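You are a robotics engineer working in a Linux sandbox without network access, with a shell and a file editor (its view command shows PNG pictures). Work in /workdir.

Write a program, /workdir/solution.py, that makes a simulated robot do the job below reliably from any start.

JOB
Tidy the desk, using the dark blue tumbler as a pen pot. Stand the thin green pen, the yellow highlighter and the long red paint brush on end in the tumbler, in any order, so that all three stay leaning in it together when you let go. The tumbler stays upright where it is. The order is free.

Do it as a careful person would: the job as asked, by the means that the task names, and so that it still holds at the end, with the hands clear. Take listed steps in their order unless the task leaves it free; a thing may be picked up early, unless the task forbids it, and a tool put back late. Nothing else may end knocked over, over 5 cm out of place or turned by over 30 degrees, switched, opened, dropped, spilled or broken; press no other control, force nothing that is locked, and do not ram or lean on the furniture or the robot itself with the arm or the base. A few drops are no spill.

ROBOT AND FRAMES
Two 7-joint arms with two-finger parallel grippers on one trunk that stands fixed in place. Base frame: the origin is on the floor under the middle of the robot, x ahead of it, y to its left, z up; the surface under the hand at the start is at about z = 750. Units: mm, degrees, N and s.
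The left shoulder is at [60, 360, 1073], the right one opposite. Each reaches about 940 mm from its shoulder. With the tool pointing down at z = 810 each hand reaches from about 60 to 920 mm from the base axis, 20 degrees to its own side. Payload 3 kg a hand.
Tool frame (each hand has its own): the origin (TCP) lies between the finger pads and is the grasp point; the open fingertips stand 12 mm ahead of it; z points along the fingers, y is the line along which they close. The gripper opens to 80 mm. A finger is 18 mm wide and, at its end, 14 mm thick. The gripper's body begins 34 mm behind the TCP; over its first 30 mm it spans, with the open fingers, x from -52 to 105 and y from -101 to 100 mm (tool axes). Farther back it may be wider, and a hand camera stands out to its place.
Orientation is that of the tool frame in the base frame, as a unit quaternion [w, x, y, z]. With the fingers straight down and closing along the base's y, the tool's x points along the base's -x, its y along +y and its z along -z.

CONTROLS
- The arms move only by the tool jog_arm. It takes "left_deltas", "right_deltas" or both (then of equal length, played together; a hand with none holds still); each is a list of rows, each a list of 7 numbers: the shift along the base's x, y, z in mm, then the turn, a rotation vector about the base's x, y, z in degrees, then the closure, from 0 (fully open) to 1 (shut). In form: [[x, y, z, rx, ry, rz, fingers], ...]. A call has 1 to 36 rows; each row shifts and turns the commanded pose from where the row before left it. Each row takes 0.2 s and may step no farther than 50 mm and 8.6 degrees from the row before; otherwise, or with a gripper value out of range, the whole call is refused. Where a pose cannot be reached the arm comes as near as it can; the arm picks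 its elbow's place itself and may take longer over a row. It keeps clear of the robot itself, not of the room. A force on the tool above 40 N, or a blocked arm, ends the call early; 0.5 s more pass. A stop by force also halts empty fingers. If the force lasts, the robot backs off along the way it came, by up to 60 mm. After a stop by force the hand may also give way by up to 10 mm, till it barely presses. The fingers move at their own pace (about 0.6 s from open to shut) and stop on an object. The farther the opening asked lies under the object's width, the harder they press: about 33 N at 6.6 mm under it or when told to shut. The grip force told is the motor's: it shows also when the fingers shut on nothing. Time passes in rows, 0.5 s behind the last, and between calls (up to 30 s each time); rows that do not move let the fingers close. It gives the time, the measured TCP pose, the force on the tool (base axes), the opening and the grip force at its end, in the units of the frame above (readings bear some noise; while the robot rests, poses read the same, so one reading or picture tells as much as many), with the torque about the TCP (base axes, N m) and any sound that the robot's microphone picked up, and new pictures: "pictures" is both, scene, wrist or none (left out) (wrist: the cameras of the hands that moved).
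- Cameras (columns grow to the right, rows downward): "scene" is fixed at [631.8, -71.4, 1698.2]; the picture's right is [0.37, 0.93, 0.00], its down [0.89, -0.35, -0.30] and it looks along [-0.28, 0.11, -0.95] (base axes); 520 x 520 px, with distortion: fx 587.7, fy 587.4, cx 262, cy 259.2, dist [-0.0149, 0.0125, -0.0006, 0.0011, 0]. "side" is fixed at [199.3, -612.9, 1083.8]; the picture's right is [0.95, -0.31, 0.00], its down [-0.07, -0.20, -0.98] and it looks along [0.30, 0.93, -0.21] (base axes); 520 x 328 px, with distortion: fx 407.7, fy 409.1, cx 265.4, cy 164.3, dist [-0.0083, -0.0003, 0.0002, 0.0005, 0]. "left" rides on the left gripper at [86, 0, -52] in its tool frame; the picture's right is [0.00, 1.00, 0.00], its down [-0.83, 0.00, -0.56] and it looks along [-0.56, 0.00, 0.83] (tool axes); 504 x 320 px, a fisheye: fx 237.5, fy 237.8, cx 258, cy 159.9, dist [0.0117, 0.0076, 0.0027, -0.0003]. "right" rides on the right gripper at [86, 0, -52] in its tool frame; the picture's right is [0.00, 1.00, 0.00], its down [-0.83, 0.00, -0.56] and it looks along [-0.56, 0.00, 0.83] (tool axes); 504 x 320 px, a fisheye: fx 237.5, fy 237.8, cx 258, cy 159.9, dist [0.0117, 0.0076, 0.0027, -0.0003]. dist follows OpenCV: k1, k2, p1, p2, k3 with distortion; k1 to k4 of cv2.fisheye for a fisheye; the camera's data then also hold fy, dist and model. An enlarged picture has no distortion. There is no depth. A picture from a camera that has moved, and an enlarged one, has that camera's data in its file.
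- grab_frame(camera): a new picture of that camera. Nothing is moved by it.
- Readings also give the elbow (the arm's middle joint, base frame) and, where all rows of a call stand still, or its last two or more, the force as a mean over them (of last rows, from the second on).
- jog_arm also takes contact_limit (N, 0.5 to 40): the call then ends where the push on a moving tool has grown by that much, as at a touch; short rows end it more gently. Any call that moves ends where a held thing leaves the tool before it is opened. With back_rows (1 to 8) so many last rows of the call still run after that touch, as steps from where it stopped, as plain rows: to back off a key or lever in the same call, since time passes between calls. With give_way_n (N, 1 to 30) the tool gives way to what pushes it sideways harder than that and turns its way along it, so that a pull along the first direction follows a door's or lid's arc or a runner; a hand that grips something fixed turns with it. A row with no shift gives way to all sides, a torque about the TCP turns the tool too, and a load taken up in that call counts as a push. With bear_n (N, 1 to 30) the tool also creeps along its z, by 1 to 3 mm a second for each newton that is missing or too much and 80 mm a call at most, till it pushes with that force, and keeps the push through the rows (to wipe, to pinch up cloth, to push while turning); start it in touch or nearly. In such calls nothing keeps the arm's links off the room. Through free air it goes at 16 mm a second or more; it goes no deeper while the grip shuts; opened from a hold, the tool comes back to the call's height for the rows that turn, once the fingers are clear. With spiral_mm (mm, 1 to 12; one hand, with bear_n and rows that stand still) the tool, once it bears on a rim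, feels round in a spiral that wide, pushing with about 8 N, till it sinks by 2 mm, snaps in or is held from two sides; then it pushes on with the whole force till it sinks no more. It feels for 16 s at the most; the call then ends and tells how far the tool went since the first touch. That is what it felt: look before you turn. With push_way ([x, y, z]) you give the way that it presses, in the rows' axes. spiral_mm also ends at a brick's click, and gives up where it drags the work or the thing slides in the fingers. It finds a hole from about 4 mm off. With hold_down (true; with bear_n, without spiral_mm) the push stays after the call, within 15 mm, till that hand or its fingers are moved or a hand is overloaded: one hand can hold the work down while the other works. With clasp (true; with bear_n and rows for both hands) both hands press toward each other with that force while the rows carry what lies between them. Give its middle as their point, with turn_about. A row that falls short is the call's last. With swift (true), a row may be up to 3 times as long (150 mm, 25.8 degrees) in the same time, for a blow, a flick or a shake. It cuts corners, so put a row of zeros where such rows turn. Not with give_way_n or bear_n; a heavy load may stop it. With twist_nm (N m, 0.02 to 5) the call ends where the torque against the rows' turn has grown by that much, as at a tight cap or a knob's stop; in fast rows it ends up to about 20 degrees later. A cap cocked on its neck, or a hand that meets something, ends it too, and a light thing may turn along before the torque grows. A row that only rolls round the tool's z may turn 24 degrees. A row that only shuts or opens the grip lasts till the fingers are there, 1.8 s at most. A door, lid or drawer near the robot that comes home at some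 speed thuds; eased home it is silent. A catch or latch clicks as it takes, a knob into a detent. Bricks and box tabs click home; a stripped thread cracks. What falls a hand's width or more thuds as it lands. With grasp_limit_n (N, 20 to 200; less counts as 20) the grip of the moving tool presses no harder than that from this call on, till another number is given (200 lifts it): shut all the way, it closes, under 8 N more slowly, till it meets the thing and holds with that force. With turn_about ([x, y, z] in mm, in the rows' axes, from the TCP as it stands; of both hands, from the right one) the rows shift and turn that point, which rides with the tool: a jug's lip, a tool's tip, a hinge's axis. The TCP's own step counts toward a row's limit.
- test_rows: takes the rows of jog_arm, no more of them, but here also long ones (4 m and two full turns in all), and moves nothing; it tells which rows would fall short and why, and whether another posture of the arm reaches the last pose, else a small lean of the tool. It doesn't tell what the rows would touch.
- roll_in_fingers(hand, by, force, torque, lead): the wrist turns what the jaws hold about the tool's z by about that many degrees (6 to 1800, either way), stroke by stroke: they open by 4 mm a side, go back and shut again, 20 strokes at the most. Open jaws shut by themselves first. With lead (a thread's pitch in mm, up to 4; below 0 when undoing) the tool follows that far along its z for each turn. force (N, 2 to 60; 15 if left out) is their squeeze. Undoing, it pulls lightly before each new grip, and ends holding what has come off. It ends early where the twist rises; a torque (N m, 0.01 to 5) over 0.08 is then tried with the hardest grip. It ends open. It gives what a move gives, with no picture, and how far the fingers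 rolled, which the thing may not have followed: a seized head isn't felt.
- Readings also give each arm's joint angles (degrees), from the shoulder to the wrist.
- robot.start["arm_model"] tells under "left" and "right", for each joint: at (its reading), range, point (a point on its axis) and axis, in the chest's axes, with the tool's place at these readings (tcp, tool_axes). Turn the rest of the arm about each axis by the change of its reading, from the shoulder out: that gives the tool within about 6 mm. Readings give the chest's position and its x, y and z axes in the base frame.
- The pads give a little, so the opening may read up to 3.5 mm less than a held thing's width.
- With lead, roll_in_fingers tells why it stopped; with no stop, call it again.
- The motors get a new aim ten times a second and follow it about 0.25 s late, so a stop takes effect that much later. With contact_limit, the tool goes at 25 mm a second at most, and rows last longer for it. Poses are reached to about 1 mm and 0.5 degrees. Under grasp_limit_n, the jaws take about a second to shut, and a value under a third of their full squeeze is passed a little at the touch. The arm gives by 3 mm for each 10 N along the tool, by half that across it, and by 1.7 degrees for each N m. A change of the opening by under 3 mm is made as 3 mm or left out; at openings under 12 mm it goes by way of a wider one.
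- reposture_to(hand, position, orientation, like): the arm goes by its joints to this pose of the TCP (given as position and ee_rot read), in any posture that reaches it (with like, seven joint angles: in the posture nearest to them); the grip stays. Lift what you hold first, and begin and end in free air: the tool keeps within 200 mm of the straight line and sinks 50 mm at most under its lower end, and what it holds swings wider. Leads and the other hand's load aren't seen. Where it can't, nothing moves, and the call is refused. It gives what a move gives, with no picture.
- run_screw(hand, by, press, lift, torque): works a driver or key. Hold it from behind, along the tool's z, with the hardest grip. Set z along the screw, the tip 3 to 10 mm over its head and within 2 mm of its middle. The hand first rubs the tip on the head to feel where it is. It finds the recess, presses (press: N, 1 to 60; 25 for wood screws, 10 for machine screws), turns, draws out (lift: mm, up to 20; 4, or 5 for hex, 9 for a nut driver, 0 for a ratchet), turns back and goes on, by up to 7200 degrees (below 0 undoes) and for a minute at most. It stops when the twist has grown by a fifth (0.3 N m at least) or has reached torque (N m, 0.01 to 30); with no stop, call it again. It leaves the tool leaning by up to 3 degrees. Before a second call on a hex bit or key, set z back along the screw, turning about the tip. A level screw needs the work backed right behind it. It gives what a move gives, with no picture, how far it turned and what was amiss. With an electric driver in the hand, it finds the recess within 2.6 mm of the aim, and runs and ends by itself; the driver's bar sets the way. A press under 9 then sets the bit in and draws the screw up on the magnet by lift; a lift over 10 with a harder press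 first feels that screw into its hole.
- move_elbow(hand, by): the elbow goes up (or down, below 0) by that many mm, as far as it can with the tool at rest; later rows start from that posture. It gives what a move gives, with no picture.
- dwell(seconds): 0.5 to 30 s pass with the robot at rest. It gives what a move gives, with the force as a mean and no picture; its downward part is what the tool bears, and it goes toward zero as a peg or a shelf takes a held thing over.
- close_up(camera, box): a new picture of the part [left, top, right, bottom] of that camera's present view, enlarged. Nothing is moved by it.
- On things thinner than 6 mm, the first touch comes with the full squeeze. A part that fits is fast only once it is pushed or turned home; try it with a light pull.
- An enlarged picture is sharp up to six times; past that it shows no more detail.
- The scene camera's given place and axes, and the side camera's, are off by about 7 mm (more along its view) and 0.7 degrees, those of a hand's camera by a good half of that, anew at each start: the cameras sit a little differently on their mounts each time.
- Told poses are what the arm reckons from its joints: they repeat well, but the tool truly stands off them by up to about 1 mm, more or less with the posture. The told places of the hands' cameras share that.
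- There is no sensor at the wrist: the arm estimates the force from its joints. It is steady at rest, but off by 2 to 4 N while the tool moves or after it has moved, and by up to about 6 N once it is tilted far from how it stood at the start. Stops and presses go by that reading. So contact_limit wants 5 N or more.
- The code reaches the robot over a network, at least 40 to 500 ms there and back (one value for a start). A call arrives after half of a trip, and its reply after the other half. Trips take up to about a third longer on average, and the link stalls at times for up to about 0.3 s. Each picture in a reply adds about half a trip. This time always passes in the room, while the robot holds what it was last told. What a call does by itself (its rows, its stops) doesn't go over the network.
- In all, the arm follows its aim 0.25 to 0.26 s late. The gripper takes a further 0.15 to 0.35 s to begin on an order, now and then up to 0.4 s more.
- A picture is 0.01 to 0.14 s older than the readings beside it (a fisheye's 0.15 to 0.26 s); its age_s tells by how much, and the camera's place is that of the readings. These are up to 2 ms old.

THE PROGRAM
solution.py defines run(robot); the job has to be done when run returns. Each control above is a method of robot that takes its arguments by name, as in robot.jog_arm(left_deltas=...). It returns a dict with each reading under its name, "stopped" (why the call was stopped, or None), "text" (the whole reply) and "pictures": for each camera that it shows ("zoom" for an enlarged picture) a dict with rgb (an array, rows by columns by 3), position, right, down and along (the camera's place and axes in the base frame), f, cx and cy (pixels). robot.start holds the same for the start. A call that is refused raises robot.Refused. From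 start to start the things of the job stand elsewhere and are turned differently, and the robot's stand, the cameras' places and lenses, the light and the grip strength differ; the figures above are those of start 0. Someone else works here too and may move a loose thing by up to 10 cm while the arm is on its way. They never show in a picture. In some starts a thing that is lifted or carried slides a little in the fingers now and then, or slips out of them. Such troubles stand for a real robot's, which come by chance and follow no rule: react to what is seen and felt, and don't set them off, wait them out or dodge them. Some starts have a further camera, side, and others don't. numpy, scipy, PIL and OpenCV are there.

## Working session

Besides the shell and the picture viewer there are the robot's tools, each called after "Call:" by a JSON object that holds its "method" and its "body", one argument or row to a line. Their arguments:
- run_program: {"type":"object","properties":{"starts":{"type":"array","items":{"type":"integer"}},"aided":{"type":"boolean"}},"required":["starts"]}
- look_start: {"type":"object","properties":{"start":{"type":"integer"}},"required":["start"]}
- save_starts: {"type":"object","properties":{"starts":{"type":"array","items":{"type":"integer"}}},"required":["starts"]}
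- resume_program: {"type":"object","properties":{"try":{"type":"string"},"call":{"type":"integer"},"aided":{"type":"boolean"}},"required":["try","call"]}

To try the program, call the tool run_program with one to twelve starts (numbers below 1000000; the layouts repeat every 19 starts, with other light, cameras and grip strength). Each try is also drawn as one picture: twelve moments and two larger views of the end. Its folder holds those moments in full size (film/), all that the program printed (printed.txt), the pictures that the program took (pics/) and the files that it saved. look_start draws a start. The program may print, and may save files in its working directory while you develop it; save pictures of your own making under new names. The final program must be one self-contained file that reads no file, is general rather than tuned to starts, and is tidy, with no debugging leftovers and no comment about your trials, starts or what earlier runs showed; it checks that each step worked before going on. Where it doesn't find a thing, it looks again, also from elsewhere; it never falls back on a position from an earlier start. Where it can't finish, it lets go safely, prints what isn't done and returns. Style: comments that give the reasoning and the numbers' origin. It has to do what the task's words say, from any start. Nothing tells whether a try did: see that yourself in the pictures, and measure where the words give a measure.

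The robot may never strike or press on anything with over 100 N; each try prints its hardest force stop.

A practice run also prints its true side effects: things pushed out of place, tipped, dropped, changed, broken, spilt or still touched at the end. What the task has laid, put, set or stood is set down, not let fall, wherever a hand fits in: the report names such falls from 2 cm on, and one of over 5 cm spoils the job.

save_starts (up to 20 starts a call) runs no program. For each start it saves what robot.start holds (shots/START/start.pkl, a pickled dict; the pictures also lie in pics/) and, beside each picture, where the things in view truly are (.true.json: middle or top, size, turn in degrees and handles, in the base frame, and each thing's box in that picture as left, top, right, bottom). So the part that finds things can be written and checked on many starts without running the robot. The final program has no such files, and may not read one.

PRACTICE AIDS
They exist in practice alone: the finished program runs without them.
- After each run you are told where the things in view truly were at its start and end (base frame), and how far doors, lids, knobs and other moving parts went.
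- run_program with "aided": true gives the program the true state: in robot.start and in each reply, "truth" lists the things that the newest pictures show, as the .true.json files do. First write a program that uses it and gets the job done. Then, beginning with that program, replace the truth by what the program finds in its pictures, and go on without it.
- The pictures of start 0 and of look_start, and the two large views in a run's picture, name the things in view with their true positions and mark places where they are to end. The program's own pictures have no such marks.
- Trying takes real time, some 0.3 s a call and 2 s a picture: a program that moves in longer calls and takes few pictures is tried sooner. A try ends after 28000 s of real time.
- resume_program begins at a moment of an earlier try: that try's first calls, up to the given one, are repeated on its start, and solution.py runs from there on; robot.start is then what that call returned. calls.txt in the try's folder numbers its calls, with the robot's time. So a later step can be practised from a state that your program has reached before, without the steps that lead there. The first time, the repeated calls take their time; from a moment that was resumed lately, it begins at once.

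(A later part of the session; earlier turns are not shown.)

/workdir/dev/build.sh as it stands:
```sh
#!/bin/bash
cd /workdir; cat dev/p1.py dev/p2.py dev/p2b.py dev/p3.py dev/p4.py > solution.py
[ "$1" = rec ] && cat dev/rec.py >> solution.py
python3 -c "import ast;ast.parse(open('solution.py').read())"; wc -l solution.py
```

```bash
cd /workdir; cat dev/p3.py
```

```text
# ---------------------------------------------------------------- planning

YAW_MIDDLE = {"left": -42, "right": 72}  # the yaw at which the last joint is mid-range, over the desk
# With the rod upright the hand leans back. At these yaws it leans to its own side, where the wrist is well bent.
YAW_UPRIGHT = {"left": -72, "right": 72}
TILT, BACK_TILT = 40, -24  # of the hand at the pinch; past these its body or its camera would brush things on the desk
HUB_X = 430.0          # over the desk, between its near edge and the boom
HOVER = 110.0          # over the pinch: the fingertips are level with the rim and the camera sees the whole rod
ENTRY = 40.0           # of the foot over the rim when the hold is measured: clear of the pen's top, 27 over it
DIP = 8.0              # of the foot under the rim when the entry is checked: too little to tip the tumbler over
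PICK_PLAY, RELEASE_PLAY = 16.0, 7.0  # how much wider than the rod the jaws stand

# A pinch is `reach` from the foot, with the hand leaning toward the top by `tilt` and turned off square by `skew`.
Pinch = namedtuple("Pinch", "head_down reach tilt skew cost")
Grasp = namedtuple("Grasp", "pinch pose held opening cost")
# `entry`, `dipped`, `on_line` and `pose` (at the floor) are the poses on the way down; `way` points up the rod.
Insertion = namedtuple("Insertion", "entry dipped on_line pose way cost")
Route = namedtuple("Route", "waypoints end")  # `end` is a planner for the arm as it will stand there
Pick = namedtuple("Pick", "planner grasp waypoints")


def placed(poses, balls):
    """Balls of the tool frame at each of the poses."""
    centres = from_tool(poses, balls[:, :3])
    return np.concatenate([centres, np.broadcast_to(balls[:, 3:], centres.shape[:2] + (1,))], axis=-1)


def lowest(balls):
    return (balls[..., 2] - balls[..., 3]).min(axis=-1)


def standing_pinches(kind, tilts=(TILT, 30, 20)):
    """The pinches from which a turn of the wrist stands the rod up."""
    return [Pinch(head_down, reach, tilt, 0, cost + 0.5 * (TILT - tilt))
            for (head_down, reach, cost), tilt in itertools.product(kind.holds, tilts)]


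def shifting_pinches(kind):
    """The pinches that will do for laying the rod elsewhere. Best is an upright hand, square on the middle.

    Beside the tumbler only an end can be had, with the hand leaning outward and its camera on the far side."""
    middle = kind.length / 2
    places = list(itertools.product(np.linspace(middle, kind.length - 12, 4), (0, 20, TILT)))
    places += list(itertools.product(np.linspace(10, middle, 4), (BACK_TILT,)))
    return [Pinch(head_down, reach, tilt, skew, 0.2 * abs(reach - middle) + 0.2 * max(tilt, -2 * tilt) + 0.7 * abs(skew))
            for head_down, (reach, tilt), skew in itertools.product((False, True), places, (0, -15, 15, -30, 30, -45, 45))]


def squared(rod, pose):
    """The lying rod once the jaws at `pose` have centred it and turned it square."""
    way = level_way(pose[3])
    foot = at_height(pose[:2], rod.foot[2]) - (pose[:3] - rod.foot) @ rod.way * way
    return rod._replace(foot=foot, top=foot + rod.kind.length * way)


def grasp_at(rod, pinch, near_yaw):
    """The grasp of a lying rod with the fingertips on the desk."""
    rod, (tilt, skew) = rod.with_foot(pinch.head_down), np.radians([pinch.tilt, pinch.skew])
    depth = 12 * np.cos(tilt) + 9 * abs(np.sin(tilt))  # the pads' lowest corner is 12 ahead of the TCP and 9 to the side
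    yaw = wound_near(bearing(rod.way) + pinch.skew, near_yaw)
    pose = np.r_[(rod.foot + pinch.reach * rod.way)[:2], DESK + depth, yaw, 0, pinch.tilt]
    opening = (2 * rod.kind.radius + 22 * abs(np.sin(skew))) / np.cos(skew) + PICK_PLAY  # 22: a leaning pad's length
    return Grasp(pinch, pose, squared(rod, pose).in_tool(pose), opening, pinch.cost)


def retreat(pose):
    """The way out after letting go: the fingers draw back along themselves, where there is room for them, then rise."""
    back = shifted(pose, -70 * tool_axes(pose)[:, 2])
    return [back, shifted(back, 60 * UP)]


class Planner:
    """Finds grasps, insertions and routes for one arm while the other stands still and watches."""

    def __init__(self, arm, other, world, clearance=10):
        self.arm, self.other, self.world, self.clearance = arm, other, world, clearance

    # ------------------------------------------------------------ routes

    def through(self, waypoints):
        """The route through the waypoints, if the arm can follow it with its links clear of everything.

        Where it already stands a little too near to something, it may draw away."""
        arm, poses = self.arm, np.vstack([self.arm.pose, steps([self.arm.pose, *waypoints])])
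        track = arm.follow(poses)
        if track is None:
            return None
        links, hand = np.array([arm.link_balls(joints) for joints in track]), placed(poses, hand_balls(FULL_OPENING))
        other = self.other.capsules()
        for spare in (self.world.gap(links) - self.clearance, lowest(links) - DESK - 25,
                      capsule_gap(links, other), capsule_gap(hand, other + [arm.column()])):
            if spare.min() < min(0, spare[0] - 1):
                return None
        return Route(waypoints, Planner(arm.posed(poses[-1], track[-1]), self.other, self.world, self.clearance))

    def detours(self, goal):
        """Via poses to try, the plainest first. With the hand upright a change of yaw takes only the last joint."""
        start = self.arm.pose
        yield []
        for pose in (start, goal):  # under the boom the wrist has to stay low
            yield [np.r_[min(pose[0], HUB_X), pose[1:]]]
        for height in max(start[2], goal[2]) + np.array([0, 50, 110]):
            first, last = (np.r_[pose[:2], height, pose[3:]] for pose in (start, goal))
            yield [first, last]
            yield [np.r_[first[:3], goal[3], 0, 0], last]
            yield [first, np.r_[last[:3], start[3], 0, 0]]
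            yield [np.r_[first[:4], 0, 0], np.r_[(first[:3] + last[:3]) / 2, goal[3], 0, 0], last]
            for y in (-60, 60, 180):
                yield [first, np.r_[HUB_X, y, height, (start[3] + goal[3]) / 2, 0, 0], last]

    def routes(self, goal, held=None, first=()):
        """The routes through free air to `goal`; the lists of via poses in `first` are tried first."""
        balls, kind = hand_balls(self.arm.opening), held and held.kind
        if held:
            balls = np.vstack([hand_balls(2 * kind.radius), held.balls()])
        ends = placed([self.arm.pose, goal], balls)
        margin = min(25, self.world.gap(ends, kind).min() - 4)
        level = min(DESK + 60, lowest(ends).min() - 4)
        for vias in itertools.chain(first, self.detours(goal)):
            swept = placed(steps([self.arm.pose, *vias, goal], mm=10, degrees=3), balls)
            if lowest(swept).min() > level and self.world.gap(swept, kind).min() > margin:
                route = self.through([*vias, goal])
                if route:
                    yield route

    def route(self, goal, held=None, then=()):
        """The plainest route to `goal`, if the arm can go on from there through the waypoints in `then`."""
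        route = next(self.routes(goal, held), None)
        return route if route and (not then or route.end.through(then)) else None

    def route_home(self, trail):
        """A short cut can leave the shoulder wound up; then the arm goes back along its `trail`, raised if need be.

        The links' and the boom's models are each 10 mm and more too thick, which is drawn on if nothing else works."""
        back = trail[::-1]
        raised = [np.r_[pose[:2], max(pose[2], OVERHEAD), pose[3:]] for pose in [self.arm.pose, *back]]
        for clearance in (self.clearance, 0, -10):
            planner, found = Planner(self.arm, self.other, self.world, clearance), []
            for route in planner.routes(HOME[self.arm.side], first=([], back, raised)):
                found.append(route)
                if not route.end.arm.wound_up():
                    break
            if found:
                return min(found, key=lambda route: route.end.arm.wound_up())
        return None

    # ------------------------------------------------------------ on the desk

    def descent_gap(self, pose, kind, opening):
        """How close the open hand comes to anything but this kind of rod on its way down to `pose`."""
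        descent = steps([shifted(pose, HOVER * UP), pose], mm=10)
        return self.world.gap(placed(descent, hand_balls(opening)), kind).min()

    def grasps(self, rod, pinches):
        """The grasps of a lying rod that leave the hand clear, with either winding of the wrist."""
        middle = YAW_MIDDLE[self.arm.side]
        for pinch in pinches:
            grasp = grasp_at(rod, pinch, middle)
            gap = self.descent_gap(grasp.pose, rod.kind, grasp.opening)
            if pinch.skew:  # the jaws will swing the rod round
                swing = [grasp.pose - (0, 0, 0, share * pinch.skew, 0, 0) for share in (0, 0.5)]
                gap = min(gap, 3 + self.world.gap(placed(swing, grasp.held.balls()), rod.kind).min())
            for winding in (0, -360, 360):
                pose = grasp.pose + (0, 0, 0, winding, 0, 0)
                if gap > 3 and abs(pose[3] - middle) < 200:
                    yield grasp._replace(pose=pose, cost=grasp.cost + 2 * shortfall(gap, 12))

    def approach(self, pose, held=None):
        """A route to the hover pose over `pose`, from which the arm can go on down."""
        return self.route(shifted(pose, HOVER * UP), held, then=[pose])

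    def is_handy(self, rod):
        """Whether this arm can pinch a rod lying so, with room to spare, and take it to the tumbler."""
        for grasp in self.grasps(rod, [pinch for pinch in standing_pinches(rod.kind) if pinch.cost <= 5]):
            route = grasp.cost <= 5 and self.approach(grasp.pose)
            if route and route.end.delivery(grasp.held):
                return True
        return False

    def free_spots(self, held):
        """Where on the bare wood the held rod could lie, nearest first: the rod there and the hand's pose."""
        kind, post, spots = held.kind, self.world.post, []
        pitch = np.clip(held.level_pitch, BACK_TILT, TILT)
        balls = np.vstack([hand_balls(FULL_OPENING), held.balls()])
        for x, y, turn in grid(np.arange(-310, -139, 34), np.arange(90, 411, 40), np.arange(-180, 180, 30)):
            rod = Rod.lying_at(kind, post + (x, y), turn, held.head_down)
            inside = min(cv2.pointPolygonTest(np.float32(DESK_END), end[:2] - post, True) for end in (rod.foot, rod.top))
            room = self.world.gap(rod.balls(), kind)
            if inside > 25 and room > 20:
                pose = np.array([0, 0, 0, wound_near(turn, YAW_MIDDLE[self.arm.side]), 0, pitch])
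                pose[:3] = rod.middle - tool_axes(pose) @ held.middle
                pose[2] += shortfall(lowest(placed(pose, balls))[0], DESK)
                effort = np.linalg.norm(pose[:2] - self.arm.pose[:2]) + abs(pose[3] - self.arm.pose[3])
                cramped = shortfall(inside, 70) + shortfall(room, 45) + shortfall(np.hypot(x, y), 300) / 2
                spots.append((effort + 4 * cramped, rod, pose))
        return [spot[1:] for spot in sorted(spots, key=lambda spot: spot[0])]

    def put_down(self, held):
        """A route to the hover pose over a clear spot of the desk from which an arm can take the rod to the tumbler.

        The rod may roll a little, so that arm has to have clearance to spare; and where it lay before will not do."""
        kind = held.kind
        homes = [arm.posed(HOME[arm.side], arm.home_joints) for arm in (self.arm, self.other)]
        usual = grasp_at(Rod.lying_at(kind, (0, 0), 0, False), standing_pinches(kind)[0], 0).held
        spots = [(rod, pose) for rod, pose in self.free_spots(held)
                 if all(rod.apart(former) > 40 for former in self.world.lay_at[kind])]
        for clearance in (self.clearance + 15, self.clearance):
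            takers = [Planner(*arms, self.world, clearance) for arms in (homes, homes[::-1])]
            takers = [taker for taker in takers if taker.delivery(usual)]
            for rod, pose in spots if takers else ():
                if self.descent_gap(pose, kind, 2 * kind.radius + PICK_PLAY) > 12:
                    route = any(taker.is_handy(rod) for taker in takers) and self.approach(pose, held)
                    if route:
                        return route
        return None

    # ------------------------------------------------------------ into the tumbler

    def mouth(self, kind):
        """The place in the tumbler's mouth that is farthest from the rim and from the tops of the rods in it."""
        spots = self.world.tumbler + np.vstack([ring(radius, 2 * radius + 1) for radius in range(0, 22, 3)])
        probes = np.stack([at_height(spots, RIM + height) for height in (-DIP, 0, 10, 20, 30)], axis=1)
        return spots[self.world.gap(balls_at(probes, kind.radius), kind, hollow=True).argmax()]

    def lines(self, kind):
        """The best lines for a rod from the tumbler's floor up: their feet, directions and costs."""
        spots = self.world.tumbler + np.vstack([ring(0, 1), ring(7, 6), ring(13, 12), ring(18, 12), ring(22, 12)])
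        feet = at_height(np.repeat(spots, len(spots), axis=0), FLOOR)
        ways = unit(at_height(np.tile(spots, (len(spots), 1)), RIM) - feet)
        lean = np.degrees(np.arccos(ways[:, 2]))
        axes = feet[:, None] + np.arange(kind.radius, 190, 8)[:, None] * ways[:, None]
        room = self.world.gap(balls_at(axes, kind.radius), kind, hollow=True)
        # At a lean of 10 degrees none of the three can balance on its end, so it comes to rest against the rim.
        cost = 3 * shortfall(room, 7) + 2 * shortfall(lean, 10) + 2 * shortfall(16, lean)
        best = np.argsort(cost)[:100]
        return feet[best], ways[best], cost[best]

    def insertions(self, held):
        """For each yaw, the best way down into the tumbler that leaves the hand clear."""
        kind, world = held.kind, self.world
        feet, ways, line_cost = self.lines(kind)
        mouth, hand = self.mouth(kind), hand_balls(2 * kind.radius + RELEASE_PLAY)
        for aside in range(-72, 73, 12):
            yaw = YAW_UPRIGHT[self.arm.side] + aside
            local = Rotation.from_euler("z", -yaw, degrees=True).apply(ways)
            roll, lean = np.degrees([np.arctan2(-local[:, 1], local[:, 2]), np.arcsin(local[:, 0])])
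            poses = np.c_[feet, np.full(len(feet), yaw), roll, held.level_pitch - 90 + lean]
            poses[:, :3] -= tool_axes(poses) @ held.foot
            gap = lowest(placed(poses, hand)) - DESK - 8
            for rise in (0, 10, 22, 45, 80):
                gap = np.minimum(gap, world.gap(placed(shifted(poses, rise * ways), hand), kind, hollow=True))
            cost = line_cost + 4 * shortfall(gap, 8) + 0.3 * np.abs(roll) + 0.003 * aside ** 2
            i = np.where(gap > 2, cost, np.inf).argmin()
            if gap[i] > 2:
                entry, dipped = (shifted(poses[i], at_height(mouth, RIM + height) - feet[i]) for height in (ENTRY, -DIP))
                on_line = shifted(poses[i], ways[i] * (RIM - 25 - FLOOR))
                yield Insertion(entry, dipped, on_line, poses[i], ways[i], cost[i])

    def delivery(self, held):
        """The best insertion that the arm can see through, and the waypoints to its entry; None if there is none."""
        hand = hand_balls(2 * held.kind.radius + RELEASE_PLAY)
        for insertion in sorted(self.insertions(held), key=lambda i: i.cost + 0.1 * abs(i.entry[3] - self.arm.pose[3])):
            way_out = retreat(insertion.pose)
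            if self.world.gap(placed(way_out, hand), held.kind).min() > 5:
                route = self.route(insertion.entry, held, then=[*insertion[1:4], *way_out])
                if route:
                    return insertion, route.waypoints
        return None


def ranked_grasps(planners, rod, pinches):
    options = [(grasp, planner) for planner in planners for grasp in planner.grasps(rod, pinches)]
    return sorted(options, key=lambda option: option[0].cost)


def pick_for_tumbler(planners, rod):
    """The cheapest pick, over both arms, from which the rod can go straight into the tumbler; None if there is none."""
    best, least = None, np.inf
    for grasp, planner in ranked_grasps(planners, rod, standing_pinches(rod.kind)):
        if best and grasp.cost > best.grasp.cost + 8:
            break
        route = planner.approach(grasp.pose)
        delivery = route and route.end.delivery(grasp.held)
        if delivery:
            insertion, waypoints = delivery
            carry = np.abs(np.diff([route.waypoints[-1], *waypoints], axis=0)).sum(axis=0)
            cost = grasp.cost + insertion.cost + 0.02 * carry[:3].sum() + 0.05 * carry[3]
            if cost < least:
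                best, least = Pick(planner, grasp, route.waypoints), cost
    return best


def pick_for_shifting(planners, rod):
    """The cheapest pick from which the rod can be laid down in a handier place; None if there is none."""
    options = ranked_grasps(planners, rod, shifting_pinches(rod.kind))
    reached = ((grasp, planner, planner.approach(grasp.pose)) for grasp, planner in options)
    for grasp, planner, route in itertools.islice((option for option in reached if option[2]), 8):
        if route.end.put_down(grasp.held):
            return Pick(planner, grasp, route.waypoints)
    return None
```

```bash
cd /workdir; cat dev/p4.py
```

```text
# ---------------------------------------------------------------- the job

# Poses from which a hand's camera sees the desk from other sides than at home. They stay short of the boom.
LOOKOUTS = {"left": ((400, 210, OVERHEAD, 0, 0, 5), (430, 120, OVERHEAD, -150, 0, 25), (420, 160, OVERHEAD, -90, 0, -15)),
            "right": ((400, -110, OVERHEAD, 0, 0, 5), (430, -20, OVERHEAD, 150, 0, 25), (420, -60, OVERHEAD, 90, 0, -15))}
CAMERA_AT, CAMERA_SLANT = np.array([[86.0, 0, -52]]), 34.0  # in the tool frame; its view's angle to the fingers

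# The least scores that count as a sighting: about half of what a clear view gives.
SURE_LYING, SURE_HELD, SURE_STANDING, SURE_TUMBLER, SURE_POST = 0.3, 0.2, 10.0, 0.3, 0.3
EMPTY = 4.0    # jaws that shut to less than this hold nothing: the pen reads 7.5 at the least
ERRANDS = 25   # three do it if nothing slips or is moved


class Job:
    def __init__(self, robot):
        self.robot, self.world = robot, World()
        left, right = self.arms = Arm(robot, "left"), Arm(robot, "right")
        self.planners = Planner(left, right, self.world), Planner(right, left, self.world)
        self.mounts = {"left": np.zeros(6), "right": np.zeros(6)}
        self.held = None        # the Rod in the working hand, in its tool frame
        self.trail = []         # the working arm's waypoints through free air since it left home
        self.put_back = None    # the pose at which the held rod was pinched, and the trail's length then
        self.errands = Counter()  # for each kind of rod
        self.misses = Counter()   # for each kind of rod: the errands in a row on which it was not even lifted

    # ------------------------------------------------------------ looking

    def look(self, arm, half_angle=None):
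        """A picture from a hand's camera; with `half_angle` (radians), only its middle, enlarged."""
        rest = self.robot.dwell(seconds=0.5)  # a picture is up to 0.26 s old, so the arms first have to stand still
        for each in self.arms:
            each.read(rest)
        if half_angle:
            lens = self.robot.start["pictures"][arm.side]
            half = min(half_angle * lens["f"], 140)
            box = [round(lens[centre] + side * half) for side in (-1, 1) for centre in ("cx", "cy")]
            picture = self.robot.close_up(camera=arm.side, box=box)["pictures"]["zoom"]
        else:
            picture = self.robot.grab_frame(camera=arm.side)["pictures"][arm.side]
        view = View(arm.side, picture, self.mounts[arm.side])
        for each in self.arms:
            view.hide(placed(each.pose, hand_balls(each.opening))[0])
        return view

    def watch(self, arm):
        """Turn a hand at its home toward the tumbler and take a close picture of it and the space over it."""
        target = at_height(self.world.tumbler, RIM + 25)
        pose = np.r_[HOME[arm.side][:3], bearing(target - HOME[arm.side][:3]), 0, 0]
        for _ in range(3):
            sight = target - from_tool(pose, CAMERA_AT)[0, 0]
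            pose[5] = CAMERA_SLANT - np.degrees(np.arccos(-unit(sight)[2]))
        if np.abs(pose - arm.pose).max() > 2:
            arm.move(pose)
        return self.look(arm, np.arctan(150 / np.linalg.norm(sight)))

    def lookout_views(self, planner):
        """Pictures from one arm's lookouts; it ends at home."""
        arm, views = planner.arm, []
        for pose in np.array(LOOKOUTS[arm.side], float):
            route = planner.route(pose)
            if route:
                self.travel(arm, route.waypoints)
                views.append(self.look(arm))
        self.go_home(planner)
        return views

    def prepare(self):
        """Bring both hands home, calibrate their cameras and find the boom."""
        for arm in self.arms:
            # A hand may start right beside the boom, so it first draws straight back.
            arm.move(np.r_[min(arm.pose[0], HOME[arm.side][0]), arm.pose[1:]], HOME[arm.side])
            arm.raise_elbow()
            arm.home_joints = arm.joints
        views = [self.look(arm) for arm in self.arms]
        for planner in self.planners:
            views += self.lookout_views(planner)
        self.mounts = calibrate(views)
        for view in views:
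            view.correct(self.mounts[view.camera])
        self.world.post, score = find_post(views)
        if score < SURE_POST:
            raise Trouble("the microphone boom was not found, so there is no telling where the arms are safe")
        self.world.fixtures = fixtures_round(self.world.post)

    def sweeps(self, first):
        """Sets of pictures for a search: the `first`, then, as far as they are asked for, each arm's lookouts."""
        yield first
        for planner in self.planners:
            yield self.lookout_views(planner) or first

    def take_stock(self):
        """With both hands at home, find the tumbler and every rod afresh."""
        world = self.world
        home_views = [self.look(arm) for arm in self.arms]
        for views in self.sweeps(home_views):
            centre, score = find_tumbler(views)
            if score > SURE_TUMBLER:
                break
        else:
            world.standing = {}
            raise GivenUp("the tumbler was not found standing upright")
        expected = {kind: rod.moved(at_height(centre - world.tumbler, 0)) for kind, rod in world.standing.items()}
        world.tumbler, world.clutter = centre, find_clutter(home_views)
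        close = [self.watch(arm) for arm in self.arms]
        world.tumbler, _ = find_tumbler(close, centre)

        lying, standing = {}, {}
        for sweep, views in enumerate(self.sweeps(home_views)):
            close += views if sweep else []
            views = [view.of_desk(world) for view in views]
            for kind in (k for k in KINDS if k not in lying and k not in standing):
                on_desk, score = find_lying(views, kind)
                # A rod that was not stood in the tumbler can have fallen into it; that is the last place to look.
                if score < 2 * SURE_LYING and (kind in expected or (sweep == 2 and score < SURE_LYING)):
                    in_tumbler, shown = find_standing(close, kind, world.tumbler, expected.get(kind))
                    if shown > SURE_STANDING:
                        standing[kind] = in_tumbler
                if kind not in standing and score > SURE_LYING:
                    lying[kind] = on_desk
            if len(lying) + len(standing) == len(KINDS):
                break
        world.lying, world.standing = lying, standing

    def find_contents(self, views, shift=(0, 0)):
        """Find the rods in the tumbler anew, after it has been moved by `shift` or they have been stirred."""
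        world = self.world
        for kind, rod in world.standing.items():
            world.standing[kind], _ = find_standing(views, kind, world.tumbler, rod.moved(at_height(shift, 0)))

    def both_views(self, planner):
        return [self.watch(planner.other), self.look(planner.arm)]

    def tumbler_stays(self, views):
        """Whether a view shows the tumbler where it was. If it shows elsewhere, that is its place from now on."""
        centre, score = max((find_tumbler([view], self.world.tumbler) for view in views), key=lambda fit: fit[1])
        if score < SURE_TUMBLER:
            return False
        shift = centre - self.world.tumbler
        if np.linalg.norm(shift) < 7:
            return True
        self.world.tumbler = centre
        self.find_contents(views, shift)
        return False

    def as_planned(self, planner):
        """Whether the pictures show the tumbler and the rod in the hand as they were planned for."""
        arm, before = planner.arm, self.held
        views = self.both_views(planner)
        if arm.opening < EMPTY:
            raise Trouble(f"the {before.kind.name} slipped out of the fingers")
        held, score = find_held(views, arm.pose, before)
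        if score < SURE_HELD:
            raise Trouble(f"the {before.kind.name} can't be seen in the hand")
        if np.linalg.norm(held.foot - before.foot) > 4:
            self.held = held
        return self.tumbler_stays(views) and self.held is before

    # ------------------------------------------------------------ moving

    def travel(self, arm, waypoints):
        self.trail += waypoints
        arm.move(*waypoints)

    def go_home(self, planner):
        arm = planner.arm
        for _ in range(3):
            route = planner.route_home(self.trail)
            try:
                if route is None:  # from a little nearer to its base the arm has more ways
                    arm.move(shifted(arm.pose, (-40, 0, 20)))
                    continue
                arm.move(*route.waypoints)
            except Trouble as trouble:
                print(f"On the way home: {trouble}")
                continue
            self.trail = []
            if arm.wound_up():
                arm.raise_elbow()
            return
        raise GivenUp(f"no free way home for the {arm.side} hand")

    def pick(self, planner, grasp):
        """From the hover pose: go down on the rod, looking at each stage since it may be moved, pinch it and lift it."""
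        arm, kind, world = planner.arm, grasp.held.kind, self.world

        def sighted(leeway):
            rod, score = find_lying([self.look(arm)], kind)
            if score < SURE_LYING or rod.apart(world.lying[kind]) > leeway:
                raise Trouble(f"the {kind.name} is not where it was seen")
            world.lying[kind] = rod
            return grasp_at(rod, grasp.pinch, arm.pose[3])

        try:
            grasp = sighted(25)
            if planner.descent_gap(grasp.pose, kind, grasp.opening) < 1:
                raise Trouble(f"no room for the hand at the {kind.name}")
            arm.move(shifted(grasp.pose, HOVER * UP))
            if arm.feel(shifted(grasp.pose, 24 * UP), 5):  # the fingertips stop short of the thickest rod's top
                raise Trouble(f"the hand met something over the {kind.name}")
            grasp = sighted(12)
            arm.move(shifted(grasp.pose, 24 * UP))
            arm.set_down(grasp.pose, UP)
            if arm.pose[2] > grasp.pose[2] + 5.5:  # the mat is 3 thick
                raise Trouble(f"the fingers landed on something beside the {kind.name}")
            grasp = sighted(5)
            arm.set_jaws(0)
            if not EMPTY < arm.opening < 2 * kind.radius + 5 + 0.3 * abs(grasp.pinch.skew):
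                arm.set_jaws(grasp.opening)
                raise Trouble(f"the jaws did not shut on the {kind.name}")
            self.held = squared(world.lying.pop(kind).with_foot(grasp.held.head_down), arm.pose).in_tool(arm.pose)
            self.put_back, self.misses[kind] = (arm.pose.copy(), len(self.trail)), 0
        finally:
            arm.move(np.r_[arm.pose[:2], grasp.pose[2] + HOVER, arm.pose[3:]])

    def lower(self, planner, insertion):
        """From the entry pose, take the rod down till its foot stands on the floor; if that fails, draw it out again.

        A foot that lands on the rim tips the tumbler with less force than the arm can feel, and the rod may pivot
        in the fingers on its way. So the hold is measured once more when the foot is just inside the mouth."""
        arm, way_out = planner.arm, [insertion.entry]
        try:
            if not arm.feel(insertion.dipped, 5):
                if not self.as_planned(planner):
                    return False
                way_out.insert(0, insertion.dipped)
                if not arm.feel(insertion.on_line, 5):
                    way_out.insert(0, insertion.on_line)
                    arm.set_down(insertion.pose, insertion.way)
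            foot = self.held.in_room(arm.pose).foot
            if foot[2] < FLOOR + 12:
                way_out = []
                return True
            self.world.clutter.append((foot, foot, 2))  # it has met one of the other rods here
        finally:
            if way_out:
                arm.move(*way_out)
        self.find_contents(self.both_views(planner))
        return False

    def stand_in_tumbler(self, planner):
        arm, kind = planner.arm, self.held.kind
        self.tumbler_stays(self.both_views(planner))
        for _ in range(7):
            delivery = planner.delivery(self.held)
            if delivery is None:
                raise Trouble(f"no way into the tumbler with the {kind.name} held as it is")
            insertion, waypoints = delivery
            self.travel(arm, waypoints)
            if self.as_planned(planner) and self.lower(planner, insertion):
                arm.set_jaws(2 * kind.radius + RELEASE_PLAY)
                self.world.standing[kind], self.held = self.held.in_room(arm.pose), None
                return arm.move(*retreat(arm.pose))
        raise Trouble(f"the {kind.name} could not be brought down to the tumbler's floor")

    def lay_down(self, planner):
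        """Lay the held rod on a clear spot of the desk, from where it can be pinched anew, or else back where it was."""
        arm, kind = planner.arm, self.held.kind
        pinched_at, trail_then = self.put_back
        route = planner.put_down(self.held)
        waypoints = route.waypoints if route else self.trail[trail_then:][::-1] + [shifted(pinched_at, HOVER * UP)]
        self.travel(arm, waypoints)
        arm.set_down(shifted(waypoints[-1], -HOVER * UP), UP)
        arm.set_jaws(2 * kind.radius + PICK_PLAY)
        self.held = None
        arm.move(waypoints[-1])

    def empty_hand(self, planner):
        """After a trouble: rise clear of the desk and lay down what is still held."""
        arm = planner.arm
        for _ in range(3):
            try:
                arm.move(shifted(arm.pose, shortfall(arm.pose[2], DESK + HOVER) * UP))
                if self.held and arm.opening > EMPTY:
                    self.lay_down(planner)
                self.held = None
                return
            except Trouble as trouble:
                print(f"On emptying the hand: {trouble}")
        raise GivenUp(f"the {arm.side} hand could not be emptied")

    def let_go(self):
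        """The last resort: lower what is still held till it touches, open the fingers and lift them away."""
        for arm in self.arms:
            if arm.closure == 1 and arm.opening > EMPTY:
                start = arm.pose.copy()
                arm.jog(steps([start, np.r_[start[:2], DESK, start[3:]]], mm=3), contact_limit=TOUCH)
                arm.set_jaws(arm.opening + PICK_PLAY)
                arm.jog(steps([arm.pose, start]))

    def choose(self):
        """The next pick, and whether it goes to the tumbler or only to a handier spot of the desk.

        A rod that was missed twice running is shifted, which takes the more forgiving pinch. One that has cost seven
        errands has to wait, for another one may be lying under it or in its way."""
        for kind in sorted(self.world.lying, key=lambda kind: (self.errands[kind] // 7, KINDS.index(kind))):
            rod, choosers = self.world.lying[kind], [pick_for_tumbler, pick_for_shifting]
            for chooser in choosers[::-1] if self.misses[kind] % 4 >= 2 else choosers:
                if chooser is pick_for_shifting:
                    self.world.lay_at[kind].append(rod)
                pick = chooser(self.planners, rod)
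                if pick:
                    return pick, chooser is pick_for_tumbler
        raise GivenUp("what is left on the desk is out of reach or hemmed in")

    def errand(self):
        """Fetch one rod. Whatever goes wrong, the hand ends empty and at home."""
        (planner, grasp, waypoints), to_tumbler = self.choose()
        arm, kind = planner.arm, grasp.held.kind
        self.errands[kind] += 1
        self.misses[kind] += 1
        try:
            arm.set_jaws(grasp.opening)
            self.travel(arm, waypoints)
            self.pick(planner, grasp)
            if to_tumbler:
                self.stand_in_tumbler(planner)
            else:
                self.lay_down(planner)
        except Trouble as trouble:
            print(f"Fetching the {kind.name}: {trouble}")
            self.empty_hand(planner)
        self.go_home(planner)
        arm.set_jaws(FULL_OPENING)

    def tidy(self):
        self.prepare()
        self.take_stock()
        while self.world.lying and self.errands.total() < ERRANDS:
            self.errand()
            self.take_stock()


def run(robot):
    job = Job(robot)
    try:
        job.tidy()
    except (Trouble, GivenUp, robot.Refused) as reason:
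        print(f"Stopped: {reason}")
        job.let_go()
    missing = [kind.name for kind in KINDS if kind not in job.world.standing]
    print(f"Not done; not seen standing in the tumbler: {', '.join(missing)}" if missing else "Done: all three stand in the tumbler.")
```

```bash
cd /workdir; export OMP_NUM_THREADS=1; cat dev/rec.py; (timeout 550 python3 dev/mock.py 0 0:19 > /tmp/m0.txt 2>&1 &) ; timeout 550 python3 dev/mock.py 2 200:220 > /tmp/m2.txt 2>&1; sleep 5; tail -n 40 /tmp/m0.txt; tail -n 60 /tmp/m2.txt
```

```text
# ======== development only: record all replies and the finders' calls
import pickle as _pk, time as _tm
_LOG=[]; _FINDS=[]
class _Rec:
    def __init__(s,r): s._r=r; s.start=r.start; s.Refused=r.Refused; _LOG.append(('start',{},r.start)); s.t=0
    def __getattr__(s,n):
        f=getattr(s._r,n)
        def g(**k):
            rep=f(**k); _LOG.append((n,k,rep)); s.t=rep.get('time_s',s.t)
            for p in rep.get('pictures',{}).values(): p['call']=len(_LOG)-1
            if rep.get('stopped') and 'as much as was asked' not in rep['stopped'] and 'left the tool' not in rep['stopped']: print(f'   [{len(_LOG)-1} t={s.t}] {n}:',rep['stopped'])
            for l in rep['text'].split('\n'):
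                if 'sound' in l or 'heard' in l: print(f'   [{len(_LOG)-1} t={s.t}]',l)
            return rep
        return g
def _plain(a):
    if isinstance(a,View): return ('view',a.picture['call'],np.packbits(a.hidden))
    if isinstance(a,Rod): return ('rod',a.kind.name,a.foot,a.top,a.head_down)
    if isinstance(a,Kind): return ('kind',a.name)
    if type(a) in(list,tuple): return [_plain(b) for b in a]
    return a
def _wrap(n):
    f=globals()[n]
    def g(*a):
        r=f(*a); _FINDS.append((n,len(_LOG)-1,_plain(a),_plain(r))); return r
    globals()[n]=g
for _n in('find_lying','find_held','find_standing','find_tumbler','find_post','calibrate','find_clutter'): _wrap(_n)
_run=run
_print=print
def print(*a): _print(f'[{len(_LOG)-1}]',*[str(x).replace('the commanded pose is now the measured one','') for x in a])
def run(robot):
    r=_Rec(robot); t=_tm.process_time()
    try: _run(r)
    finally:
        _print('cpu',round(_tm.process_time()-t,1))
        for n,k,rep in _LOG:
            for p in rep.get('pictures',{}).values(): p['rgb']=cv2.imencode('.png',p['rgb'])[1] if p['rgb'].ndim==3 else p['rgb']
        _pk.dump(_LOG,open('log.pkl','wb')); _pk.dump(_FINDS,open('finds.pkl','wb'))
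_pfs=pick_for_shifting
def pick_for_shifting(planners,rod):
    print('shifting',rod.kind.name,np.round(rod.middle[:2]),round(bearing(rod.way))); return _pfs(planners,rod)
RESULT 14 OK errands 3 shifts 0 bad 0 calls 183 cpu 22
===== 15 layout 15
  > stand highlighter right [ 499. -105.  765.  225.    0.   30.] [  1. 110.  30.   0.] cost 20 1 4.0s
    in [ 96.  -2. -48.] cost 23 [  49.   27.   -3.   99.   66.   38. -100.]
  > SHIFT pen left [ 463.   49.  762. -162.    0.    0.] [ 0. 71.  0.  0.] cost 0 1 4.2s
  > stand pen right [527.  38. 765.   1.   0.  30.] [  1. 122.  30.   0.] cost 14 1 2.6s
    in [ 60.   0. -49.] cost 15 [ 17.  28.  31. 113. -17.  -5.  -3.]
  > stand paint brush left [400. 183. 764. -12.   0.  20.] [  0. 150.  20.   0.] cost 18 1 5.1s
    in [-60.   7. -62.] cost 10 [  22.  -14.   -3.  147.  104.   34. -134.]
Done: all three stand in the tumbler.
RESULT 15 OK errands 4 shifts 1 bad 0 calls 212 cpu 22
===== 16 layout 16
  > stand highlighter right [ 466. -118.  765.  169.    0.   40.] [  0. 110.  40.   0.] cost 17 1 1.4s
    in [ 60.  -0. -40.] cost 6 [  0.   1.  39. 136.  66.  14. -82.]
  > stand pen right [380.  43. 764.  27.   0.  20.] [  1. 114.  20.   0.] cost 26 1 1.4s
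    in [ 60.   2. -55.] cost 36 [  -8.    1.   45.  134.  108.   21. -122.]
  > stand paint brush right [407. 186. 765.  21.   0.  40.] [  0. 150.  40.   0.] cost 8 1 7.2s
    in [ 60.  -2. -60.] cost 11 [  23.  -12.   11.  145.  114.   25. -130.]
Done: all three stand in the tumbler.
RESULT 16 OK errands 3 shifts 0 bad 0 calls 181 cpu 13
===== 17 layout 17
!! left hand hits by 2 at [ -76.  286. 1156.] from the tumbler
  > stand highlighter right [ 461. -203.  765. -104.    0.   40.] [  0. 110.  40.   0.] cost 0 1 3.9s
    in [ 36.   1. -37.] cost 23 [ 11.  14.  20. 126.  10.   5. -16.]
  > stand pen left [487. -32. 764. -38.   0.  20.] [  1. 122.  20.   0.] cost 11 1 2.0s
    in [-96.   7. -63.] cost 25 [-40.  76.  83. 116. -34.  23. -60.]
  > stand paint brush right [402. 168. 765. 162.   0.  40.] [  0. 130.  40.   0.] cost 0 1 2.3s
    in [ 36.  -2. -37.] cost 27 [ 19.  10.  12. 127.  -4.   6.  -3.]
Done: all three stand in the tumbler.
RESULT 17 OK errands 3 shifts 0 bad 1 calls 183 cpu 11
===== 18 layout 18
  > stand highlighter right [416. -69. 765. -81.   0.  40.] [  0. 110.  40.   0.] cost 0 1 2.1s
    in [ 60.  -0. -40.] cost 12 [-99.  -8. 145. 130.  69.  13. -76.]
  > SHIFT pen left [ 513.  -94.  762. -219.    0.    0.] [ 0. 71.  0.  0.] cost 0 2 6.4s
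  > stand pen left [449. 217. 765.  34.   0.  40.] [  1. 122.  40.   0.] cost 0 1 1.4s
    in [-72.   9. -45.] cost 19 [  16.   -8.   25.  142.   87.   18. -112.]
  > stand paint brush right [360. -85. 765. -94.   0.  40.] [  0. 130.  40.   0.] cost 0 1 4.2s
    in [ 60.  -0. -39.] cost 18 [-102.   -3.  149.  132.   54.   11.  -62.]
Done: all three stand in the tumbler.
RESULT 18 OK errands 4 shifts 1 bad 0 calls 216 cpu 23
Fetching the pen: the held thing left the tool
  > SHIFT pen left [ 459.   28.  762. -172.    0.    0.] [ 0. 71.  0.  0.] cost 3 1 3.2s
  > stand pen left [495.  -1. 765.   4.   0.  40.] [  1. 122.  40.   0.] cost 0 1 3.1s
    in [-60.  -5. -40.] cost 14 [ -5.  -9.  25. 142.  66.  34. -91.]
  > SHIFT paint brush left [440.  74. 762.  -3.   0.   0.] [ 0. 92.  0.  0.] cost 0 1 2.3s
  > stand paint brush left [474.  17. 765. -26.   0.  40.] [  0. 130.  40.   0.] cost 0 1 4.2s
    in [-60.  10. -52.] cost 21 [-93.  39. 114. 163.  18. -11. -73.]
Done: all three stand in the tumbler.
RESULT 214 OK errands 10 shifts 4 bad 2 calls 404 cpu 79
===== 215 layout 6
   tumbler moved to [-187.  243.]
  > SHIFT highlighter right [560. -39. 762. 127.   0.   0.] [ 1. 61.  0.  0.] cost 10 1 9.1s
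   highlighter now at [-78. 269.] -20
Fetching the highlighter: the highlighter is not where it was seen
  > SHIFT highlighter left [571.   5. 764. -20.   0.  20.] [ 0. 61. 20.  0.] cost 15 1 11.3s
  > stand highlighter right [320. 104. 765. 120.   0.  40.] [  1. 110.  40.   0.] cost 4 1 3.9s
    in [ 60.  -0. -40.] cost 15 [ 11.  -5.  34. 142.  75.  12. -84.]
  > stand pen right [ 343. -146.  765.  -90.    0.   40.] [  1. 122.  40.   0.] cost 0 1 2.1s
    in [ 60.   2. -40.] cost 13 [  5. -10.  37. 143.  75.  18. -82.]
  > stand paint brush right [396. 150. 765. 188.   0.  40.] [  0. 130.  40.   0.] cost 0 1 2.0s
    in [ 84.  -3. -35.] cost 21 [  1. -12.  38. 141.  59.  34. -92.]
Done: all three stand in the tumbler.
RESULT 215 OK errands 5 shifts 2 bad 0 calls 240 cpu 41
===== 216 layout 7
   tumbler moved to [-110.  346.]
  > stand highlighter left [ 443.  -70.  765. -176.    0.   40.] [  1. 110.  40.   0.] cost 0 1 3.2s
   highlighter now at [-128.  170.] 15
Fetching the highlighter: the highlighter is not where it was seen
  > stand highlighter left [ 475.  -10.  765. -165.    0.   40.] [  1. 110.  40.   0.] cost 0 1 3.9s
    in [-60.   0. -40.] cost 7 [ -7.  -8.  26. 142.  69.  30. -98.]
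  > stand pen right [440.  97. 765. 172.   0.  40.] [  1. 122.  40.   0.] cost 0 1 2.2s
    in [ 72.  -9. -45.] cost 19 [ 18.  25.  34. 115.  -3.  -0. -29.]
  > SHIFT paint brush left [ 372.  180.  762. -180.    0.    0.] [ 1. 92.  0.  0.] cost 0 1 8.2s
   paint brush now at [-228.  257.] 150
Fetching the paint brush: the held thing left the tool
  > SHIFT paint brush left [422.  91. 762. -30.   0.   0.] [ 0. 92.  0.  0.] cost 0 1 2.7s
  > stand paint brush left [428.  52. 765. -60.   0.  40.] [  0. 130.  40.   0.] cost 0 1 3.6s
    in [-60.  -3. -39.] cost 20 [-19. -12.  37. 142.  66.  36. -92.]
Done: all three stand in the tumbler.
RESULT 216 OK errands 6 shifts 2 bad 0 calls 264 cpu 48
===== 217 layout 8
   tumbler moved to [-57. 133.]
  > stand highlighter left [502. -57. 765. 125.   0.  40.] [  0. 110.  40.   0.] cost 0 1 5.7s
   highlighter now at [-226.  119.] 130
Fetching the highlighter: the highlighter is not where it was seen
  > stand highlighter right [ 442. -109.  765.  130.    0.   40.] [  0. 110.  40.   0.] cost 0 1 10.8s
Fetching the highlighter: the held thing left the tool
  > stand highlighter right [ 479. -176.  765.  -72.    0.   40.] [  1. 110.  40.   0.] cost 0 1 1.8s
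    in [  0.  -0. -40.] cost 23 [-19.  13.  38. 124. -70.  19.  79.]
  > stand pen left [426. -69. 764. -65.   0.  20.] [  1. 122.  20.   0.] cost 10 1 7.6s
   pen now at [-98. 133.] -79
Fetching the pen: the held thing left the tool
  > SHIFT pen left [591. -72. 765. -80.   0. -24.] [  1.  10. -24.   0.] cost 23 1 5.0s
!! held rod hits by 4 at [-54.  70. 866.]
  > stand pen right [ 465.  -98.  765. -121.    0.   40.] [  1. 122.  40.   0.] cost 0 1 1.6s
    in [ 24.   8. -50.] cost 29 [  14.    7.   13.  124.  113.    2. -107.]
  > stand paint brush left [461.  80. 765.   0.   0.  40.] [  0. 130.  40.   0.] cost 0 1 5.7s
    in [-60.   6. -44.] cost 23 [ -5.  38.  48. 103. -48.  11.   9.]
Done: all three stand in the tumbler.
RESULT 217 OK errands 7 shifts 1 bad 1 calls 307 cpu 48
```

```bash
cd /workdir; grep RESULT /tmp/m0.txt; grep RESULT /tmp/m2.txt; grep '!!' /tmp/m2.txt /tmp/m0.txt; dev/build.sh rec
```

```text
RESULT 0 OK errands 3 shifts 0 bad 0 calls 181 cpu 12
RESULT 1 OK errands 3 shifts 0 bad 0 calls 182 cpu 16
RESULT 2 OK errands 3 shifts 0 bad 0 calls 182 cpu 11
RESULT 3 OK errands 4 shifts 1 bad 0 calls 215 cpu 20
RESULT 4 OK errands 4 shifts 1 bad 0 calls 213 cpu 16
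RESULT 5 OK errands 4 shifts 1 bad 0 calls 215 cpu 16
RESULT 6 OK errands 4 shifts 1 bad 0 calls 212 cpu 18
RESULT 7 OK errands 3 shifts 0 bad 0 calls 181 cpu 12
RESULT 8 OK errands 3 shifts 0 bad 0 calls 180 cpu 23
RESULT 9 OK errands 5 shifts 2 bad 0 calls 248 cpu 27
RESULT 10 OK errands 4 shifts 0 bad 1 calls 218 cpu 73
RESULT 11 OK errands 3 shifts 0 bad 0 calls 182 cpu 12
RESULT 12 OK errands 3 shifts 0 bad 0 calls 181 cpu 13
RESULT 13 OK errands 3 shifts 0 bad 1 calls 180 cpu 7
RESULT 14 OK errands 3 shifts 0 bad 0 calls 183 cpu 22
RESULT 15 OK errands 4 shifts 1 bad 0 calls 212 cpu 22
RESULT 16 OK errands 3 shifts 0 bad 0 calls 181 cpu 13
RESULT 17 OK errands 3 shifts 0 bad 1 calls 183 cpu 11
RESULT 18 OK errands 4 shifts 1 bad 0 calls 216 cpu 23
RESULT 200 FAIL errands 4 shifts 0 bad 0 calls 191 cpu 22
RESULT 201 OK errands 4 shifts 0 bad 0 calls 203 cpu 13
RESULT 202 OK errands 5 shifts 0 bad 1 calls 241 cpu 35
RESULT 203 OK errands 7 shifts 1 bad 1 calls 306 cpu 30
RESULT 204 OK errands 3 shifts 0 bad 0 calls 182 cpu 21
RESULT 205 OK errands 5 shifts 0 bad 0 calls 240 cpu 20
RESULT 206 OK errands 5 shifts 1 bad 0 calls 245 cpu 20
RESULT 207 OK errands 5 shifts 1 bad 1 calls 244 cpu 34
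RESULT 208 OK errands 6 shifts 2 bad 0 calls 264 cpu 28
RESULT 209 OK errands 5 shifts 0 bad 0 calls 240 cpu 17
RESULT 210 OK errands 4 shifts 0 bad 0 calls 202 cpu 21
RESULT 211 OK errands 4 shifts 0 bad 0 calls 217 cpu 18
RESULT 212 OK errands 3 shifts 0 bad 0 calls 183 cpu 15
RESULT 213 OK errands 6 shifts 2 bad 0 calls 268 cpu 25
RESULT 214 OK errands 10 shifts 4 bad 2 calls 404 cpu 79
RESULT 215 OK errands 5 shifts 2 bad 0 calls 240 cpu 41
RESULT 216 OK errands 6 shifts 2 bad 0 calls 264 cpu 48
RESULT 217 OK errands 7 shifts 1 bad 1 calls 307 cpu 48
/tmp/m2.txt:!! right hand hits by 5 at [  13.    1. 1033.] from the tumbler
/tmp/m2.txt:!! left hand hits by 7 at [ 117.  203. 1108.] from the tumbler
/tmp/m2.txt:!! left hand hits by 2 at [ -76.  286. 1156.] from the tumbler
/tmp/m2.txt:!! held rod hits by 3 at [-107.  -22.  838.]
/tmp/m2.txt:!! held rod hits by 4 at [-107.  -22.  866.]
/tmp/m2.txt:!! held rod hits by 4 at [-54.  70. 866.]
/tmp/m0.txt:!! right fell short q=[40. 86. 18. 21. -0. 97. 37.]
/tmp/m0.txt:!! left hand hits by 7 at [  97.  233. 1108.] from the tumbler
/tmp/m0.txt:!! left hand hits by 2 at [ -76.  286. 1156.] from the tumbler
1478 solution.py
```

```bash
cd /workdir; awk '/===== 200/,/RESULT 200/' /tmp/m2.txt; awk '/===== 10 /,/RESULT 10/' /tmp/m0.txt; awk '/===== 202/,/RESULT 202/' /tmp/m2.txt; awk '/===== 214/,/RESULT 214/' /tmp/m2.txt
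```

```text
===== 200 layout 10
   highlighter now at [-237.  157.] -132
  > stand highlighter right [428. -95. 765. 228.   0.  40.] [  0. 110.  40.   0.] cost 0 3 2.6s
    in [ 60.  -0. -40.] cost 9 [-16.  18.  57. 129.  20.   5. -45.]
  > stand pen left [ 376.   28.  765. -165.    0.   40.] [  1. 122.  40.   0.] cost 0 1 2.2s
   pen now at [-239.  288.] 49
Fetching the pen: the pen is not where it was seen
  > stand pen left [ 428.   32.  765. -131.    0.   40.] [  1. 122.  40.   0.] cost 0 1 1.9s
    in [-84.   8. -45.] cost 19 [  -9.    3.   43.  131.   72.   29. -114.]
  > stand paint brush left [512. 175. 765.   8.   0.  40.] [  0. 130.  40.   0.] cost 0 1 2.7s
   paint brush now at [-78. 244.] -41
Fetching the paint brush: the held thing left the tool
Stopped: what is left on the desk is out of reach or hemmed in
Not done; not seen standing in the tumbler: paint brush
RESULT 200 FAIL errands 4 shifts 0 bad 0 calls 191 cpu 22
===== 10 layout 10
  > stand highlighter left [ 378.  -90.  765. -152.    0.   40.] [  0. 110.  40.   0.] cost 0 1 1.6s
    in [-60.   0. -40.] cost 12 [-16.  10.  54. 131.  49.  10. -72.]
  > stand pen right [376.  27. 765. 195.   0.  40.] [  1. 122.  40.   0.] cost 0 1 2.2s
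    in [ 96.  -7. -45.] cost 14 [   8.    9.   27.  123.   61.   37. -112.]
  > stand paint brush right [531. 178. 765.   8.   0.  30.] [  0. 150.  30.   0.] cost 13 2 10.1s
!! right fell short q=[40. 86. 18. 21. -0. 97. 37.]
Fetching the paint brush: no way into the tumbler with the paint brush held as it is
  > stand paint brush right [515. 108. 765.  62.   0.  40.] [  0. 130.  40.   0.] cost 0 2 2.7s
    in [ 84.   7. -41.] cost 19 [-15.  16.  50. 118.  40.  36. -80.]
Done: all three stand in the tumbler.
RESULT 10 OK errands 4 shifts 0 bad 1 calls 218 cpu 73
===== 202 layout 12
   pen now at [-354.  329.] 83
  > stand highlighter left [425. 156. 765.  99.   0.  40.] [  1. 110.  40.   0.] cost 0 1 3.2s
   highlighter now at [-273.  308.] -74
Fetching the highlighter: the highlighter is not where it was seen
  > stand highlighter left [392.  47. 765. -74.   0.  40.] [  0. 110.  40.   0.] cost 0 3 3.8s
Fetching the highlighter: the held thing left the tool
  > stand highlighter right [403.  71. 765. 103.   0.  40.] [  1. 110.  40.   0.] cost 0 1 2.1s
    in [ 60.   0. -40.] cost 15 [ -9.  -3.  39. 139.  71.  21. -91.]
  > stand pen left [291.  61. 765. -97.   0.  40.] [  1. 122.  40.   0.] cost 0 1 2.4s
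    in [-96.   8. -47.] cost 12 [ -10.   19.   56.  121.   54.   23. -105.]
  > stand paint brush right [561. 142. 764.  53.   0.  20.] [  0. 130.  20.   0.] cost 10 1 18.9s
!! right hand hits by 5 at [  13.    1. 1033.] from the tumbler
    in [ 72.  -4. -79.] cost 30 [ -75.   78.   94.  153.   26.   -6. -111.]
Done: all three stand in the tumbler.
RESULT 202 OK errands 5 shifts 0 bad 1 calls 241 cpu 35
===== 214 layout 5
   pen now at [-245.  495.] 19
  > stand highlighter left [ 539.  -44.  765. -158.    0.   40.] [  0. 110.  40.   0.] cost 0 1 3.4s
   highlighter now at [-36. 180.] -91
Fetching the highlighter: the highlighter is not where it was seen
  > stand highlighter right [616.  13. 765.  88.   0.  30.] [  1. 110.  30.   0.] cost 5 2 1.8s
    in [ 96.  -2. -48.] cost 21 [-13.  49.  67. 109. -11.  19. -54.]
  > SHIFT pen left [ 404.  280.  762. -162.    0.    0.] [ 1. 71.  0.  0.] cost 0 1 31.8s
  > stand pen left [ 344.  160.  765. -126.    0.   40.] [  1. 122.  40.   0.] cost 0 1 3.2s
   pen now at [-158.  355.] -9
Fetching the pen: the held thing left the tool
  > SHIFT pen right [452. 145. 765. -10.   0. -24.] [  1.  30. -24.   0.] cost 18 3 3.9s
!! held rod hits by 3 at [-107.  -22.  838.]
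!! held rod hits by 4 at [-107.  -22.  866.]
  > stand pen right [492.  -3. 765.  -2.   0.  40.] [  1. 122.  40.   0.] cost 0 1 3.6s
   pen now at [-192.  244.] 8
Fetching the pen: the held thing left the tool
  > SHIFT pen left [ 459.   28.  762. -172.    0.    0.] [ 0. 71.  0.  0.] cost 3 1 3.2s
  > stand pen left [495.  -1. 765.   4.   0.  40.] [  1. 122.  40.   0.] cost 0 1 3.1s
    in [-60.  -5. -40.] cost 14 [ -5.  -9.  25. 142.  66.  34. -91.]
  > SHIFT paint brush left [440.  74. 762.  -3.   0.   0.] [ 0. 92.  0.  0.] cost 0 1 2.3s
  > stand paint brush left [474.  17. 765. -26.   0.  40.] [  0. 130.  40.   0.] cost 0 1 4.2s
    in [-60.  10. -52.] cost 21 [-93.  39. 114. 163.  18. -11. -73.]
Done: all three stand in the tumbler.
RESULT 214 OK errands 10 shifts 4 bad 2 calls 404 cpu 79
```

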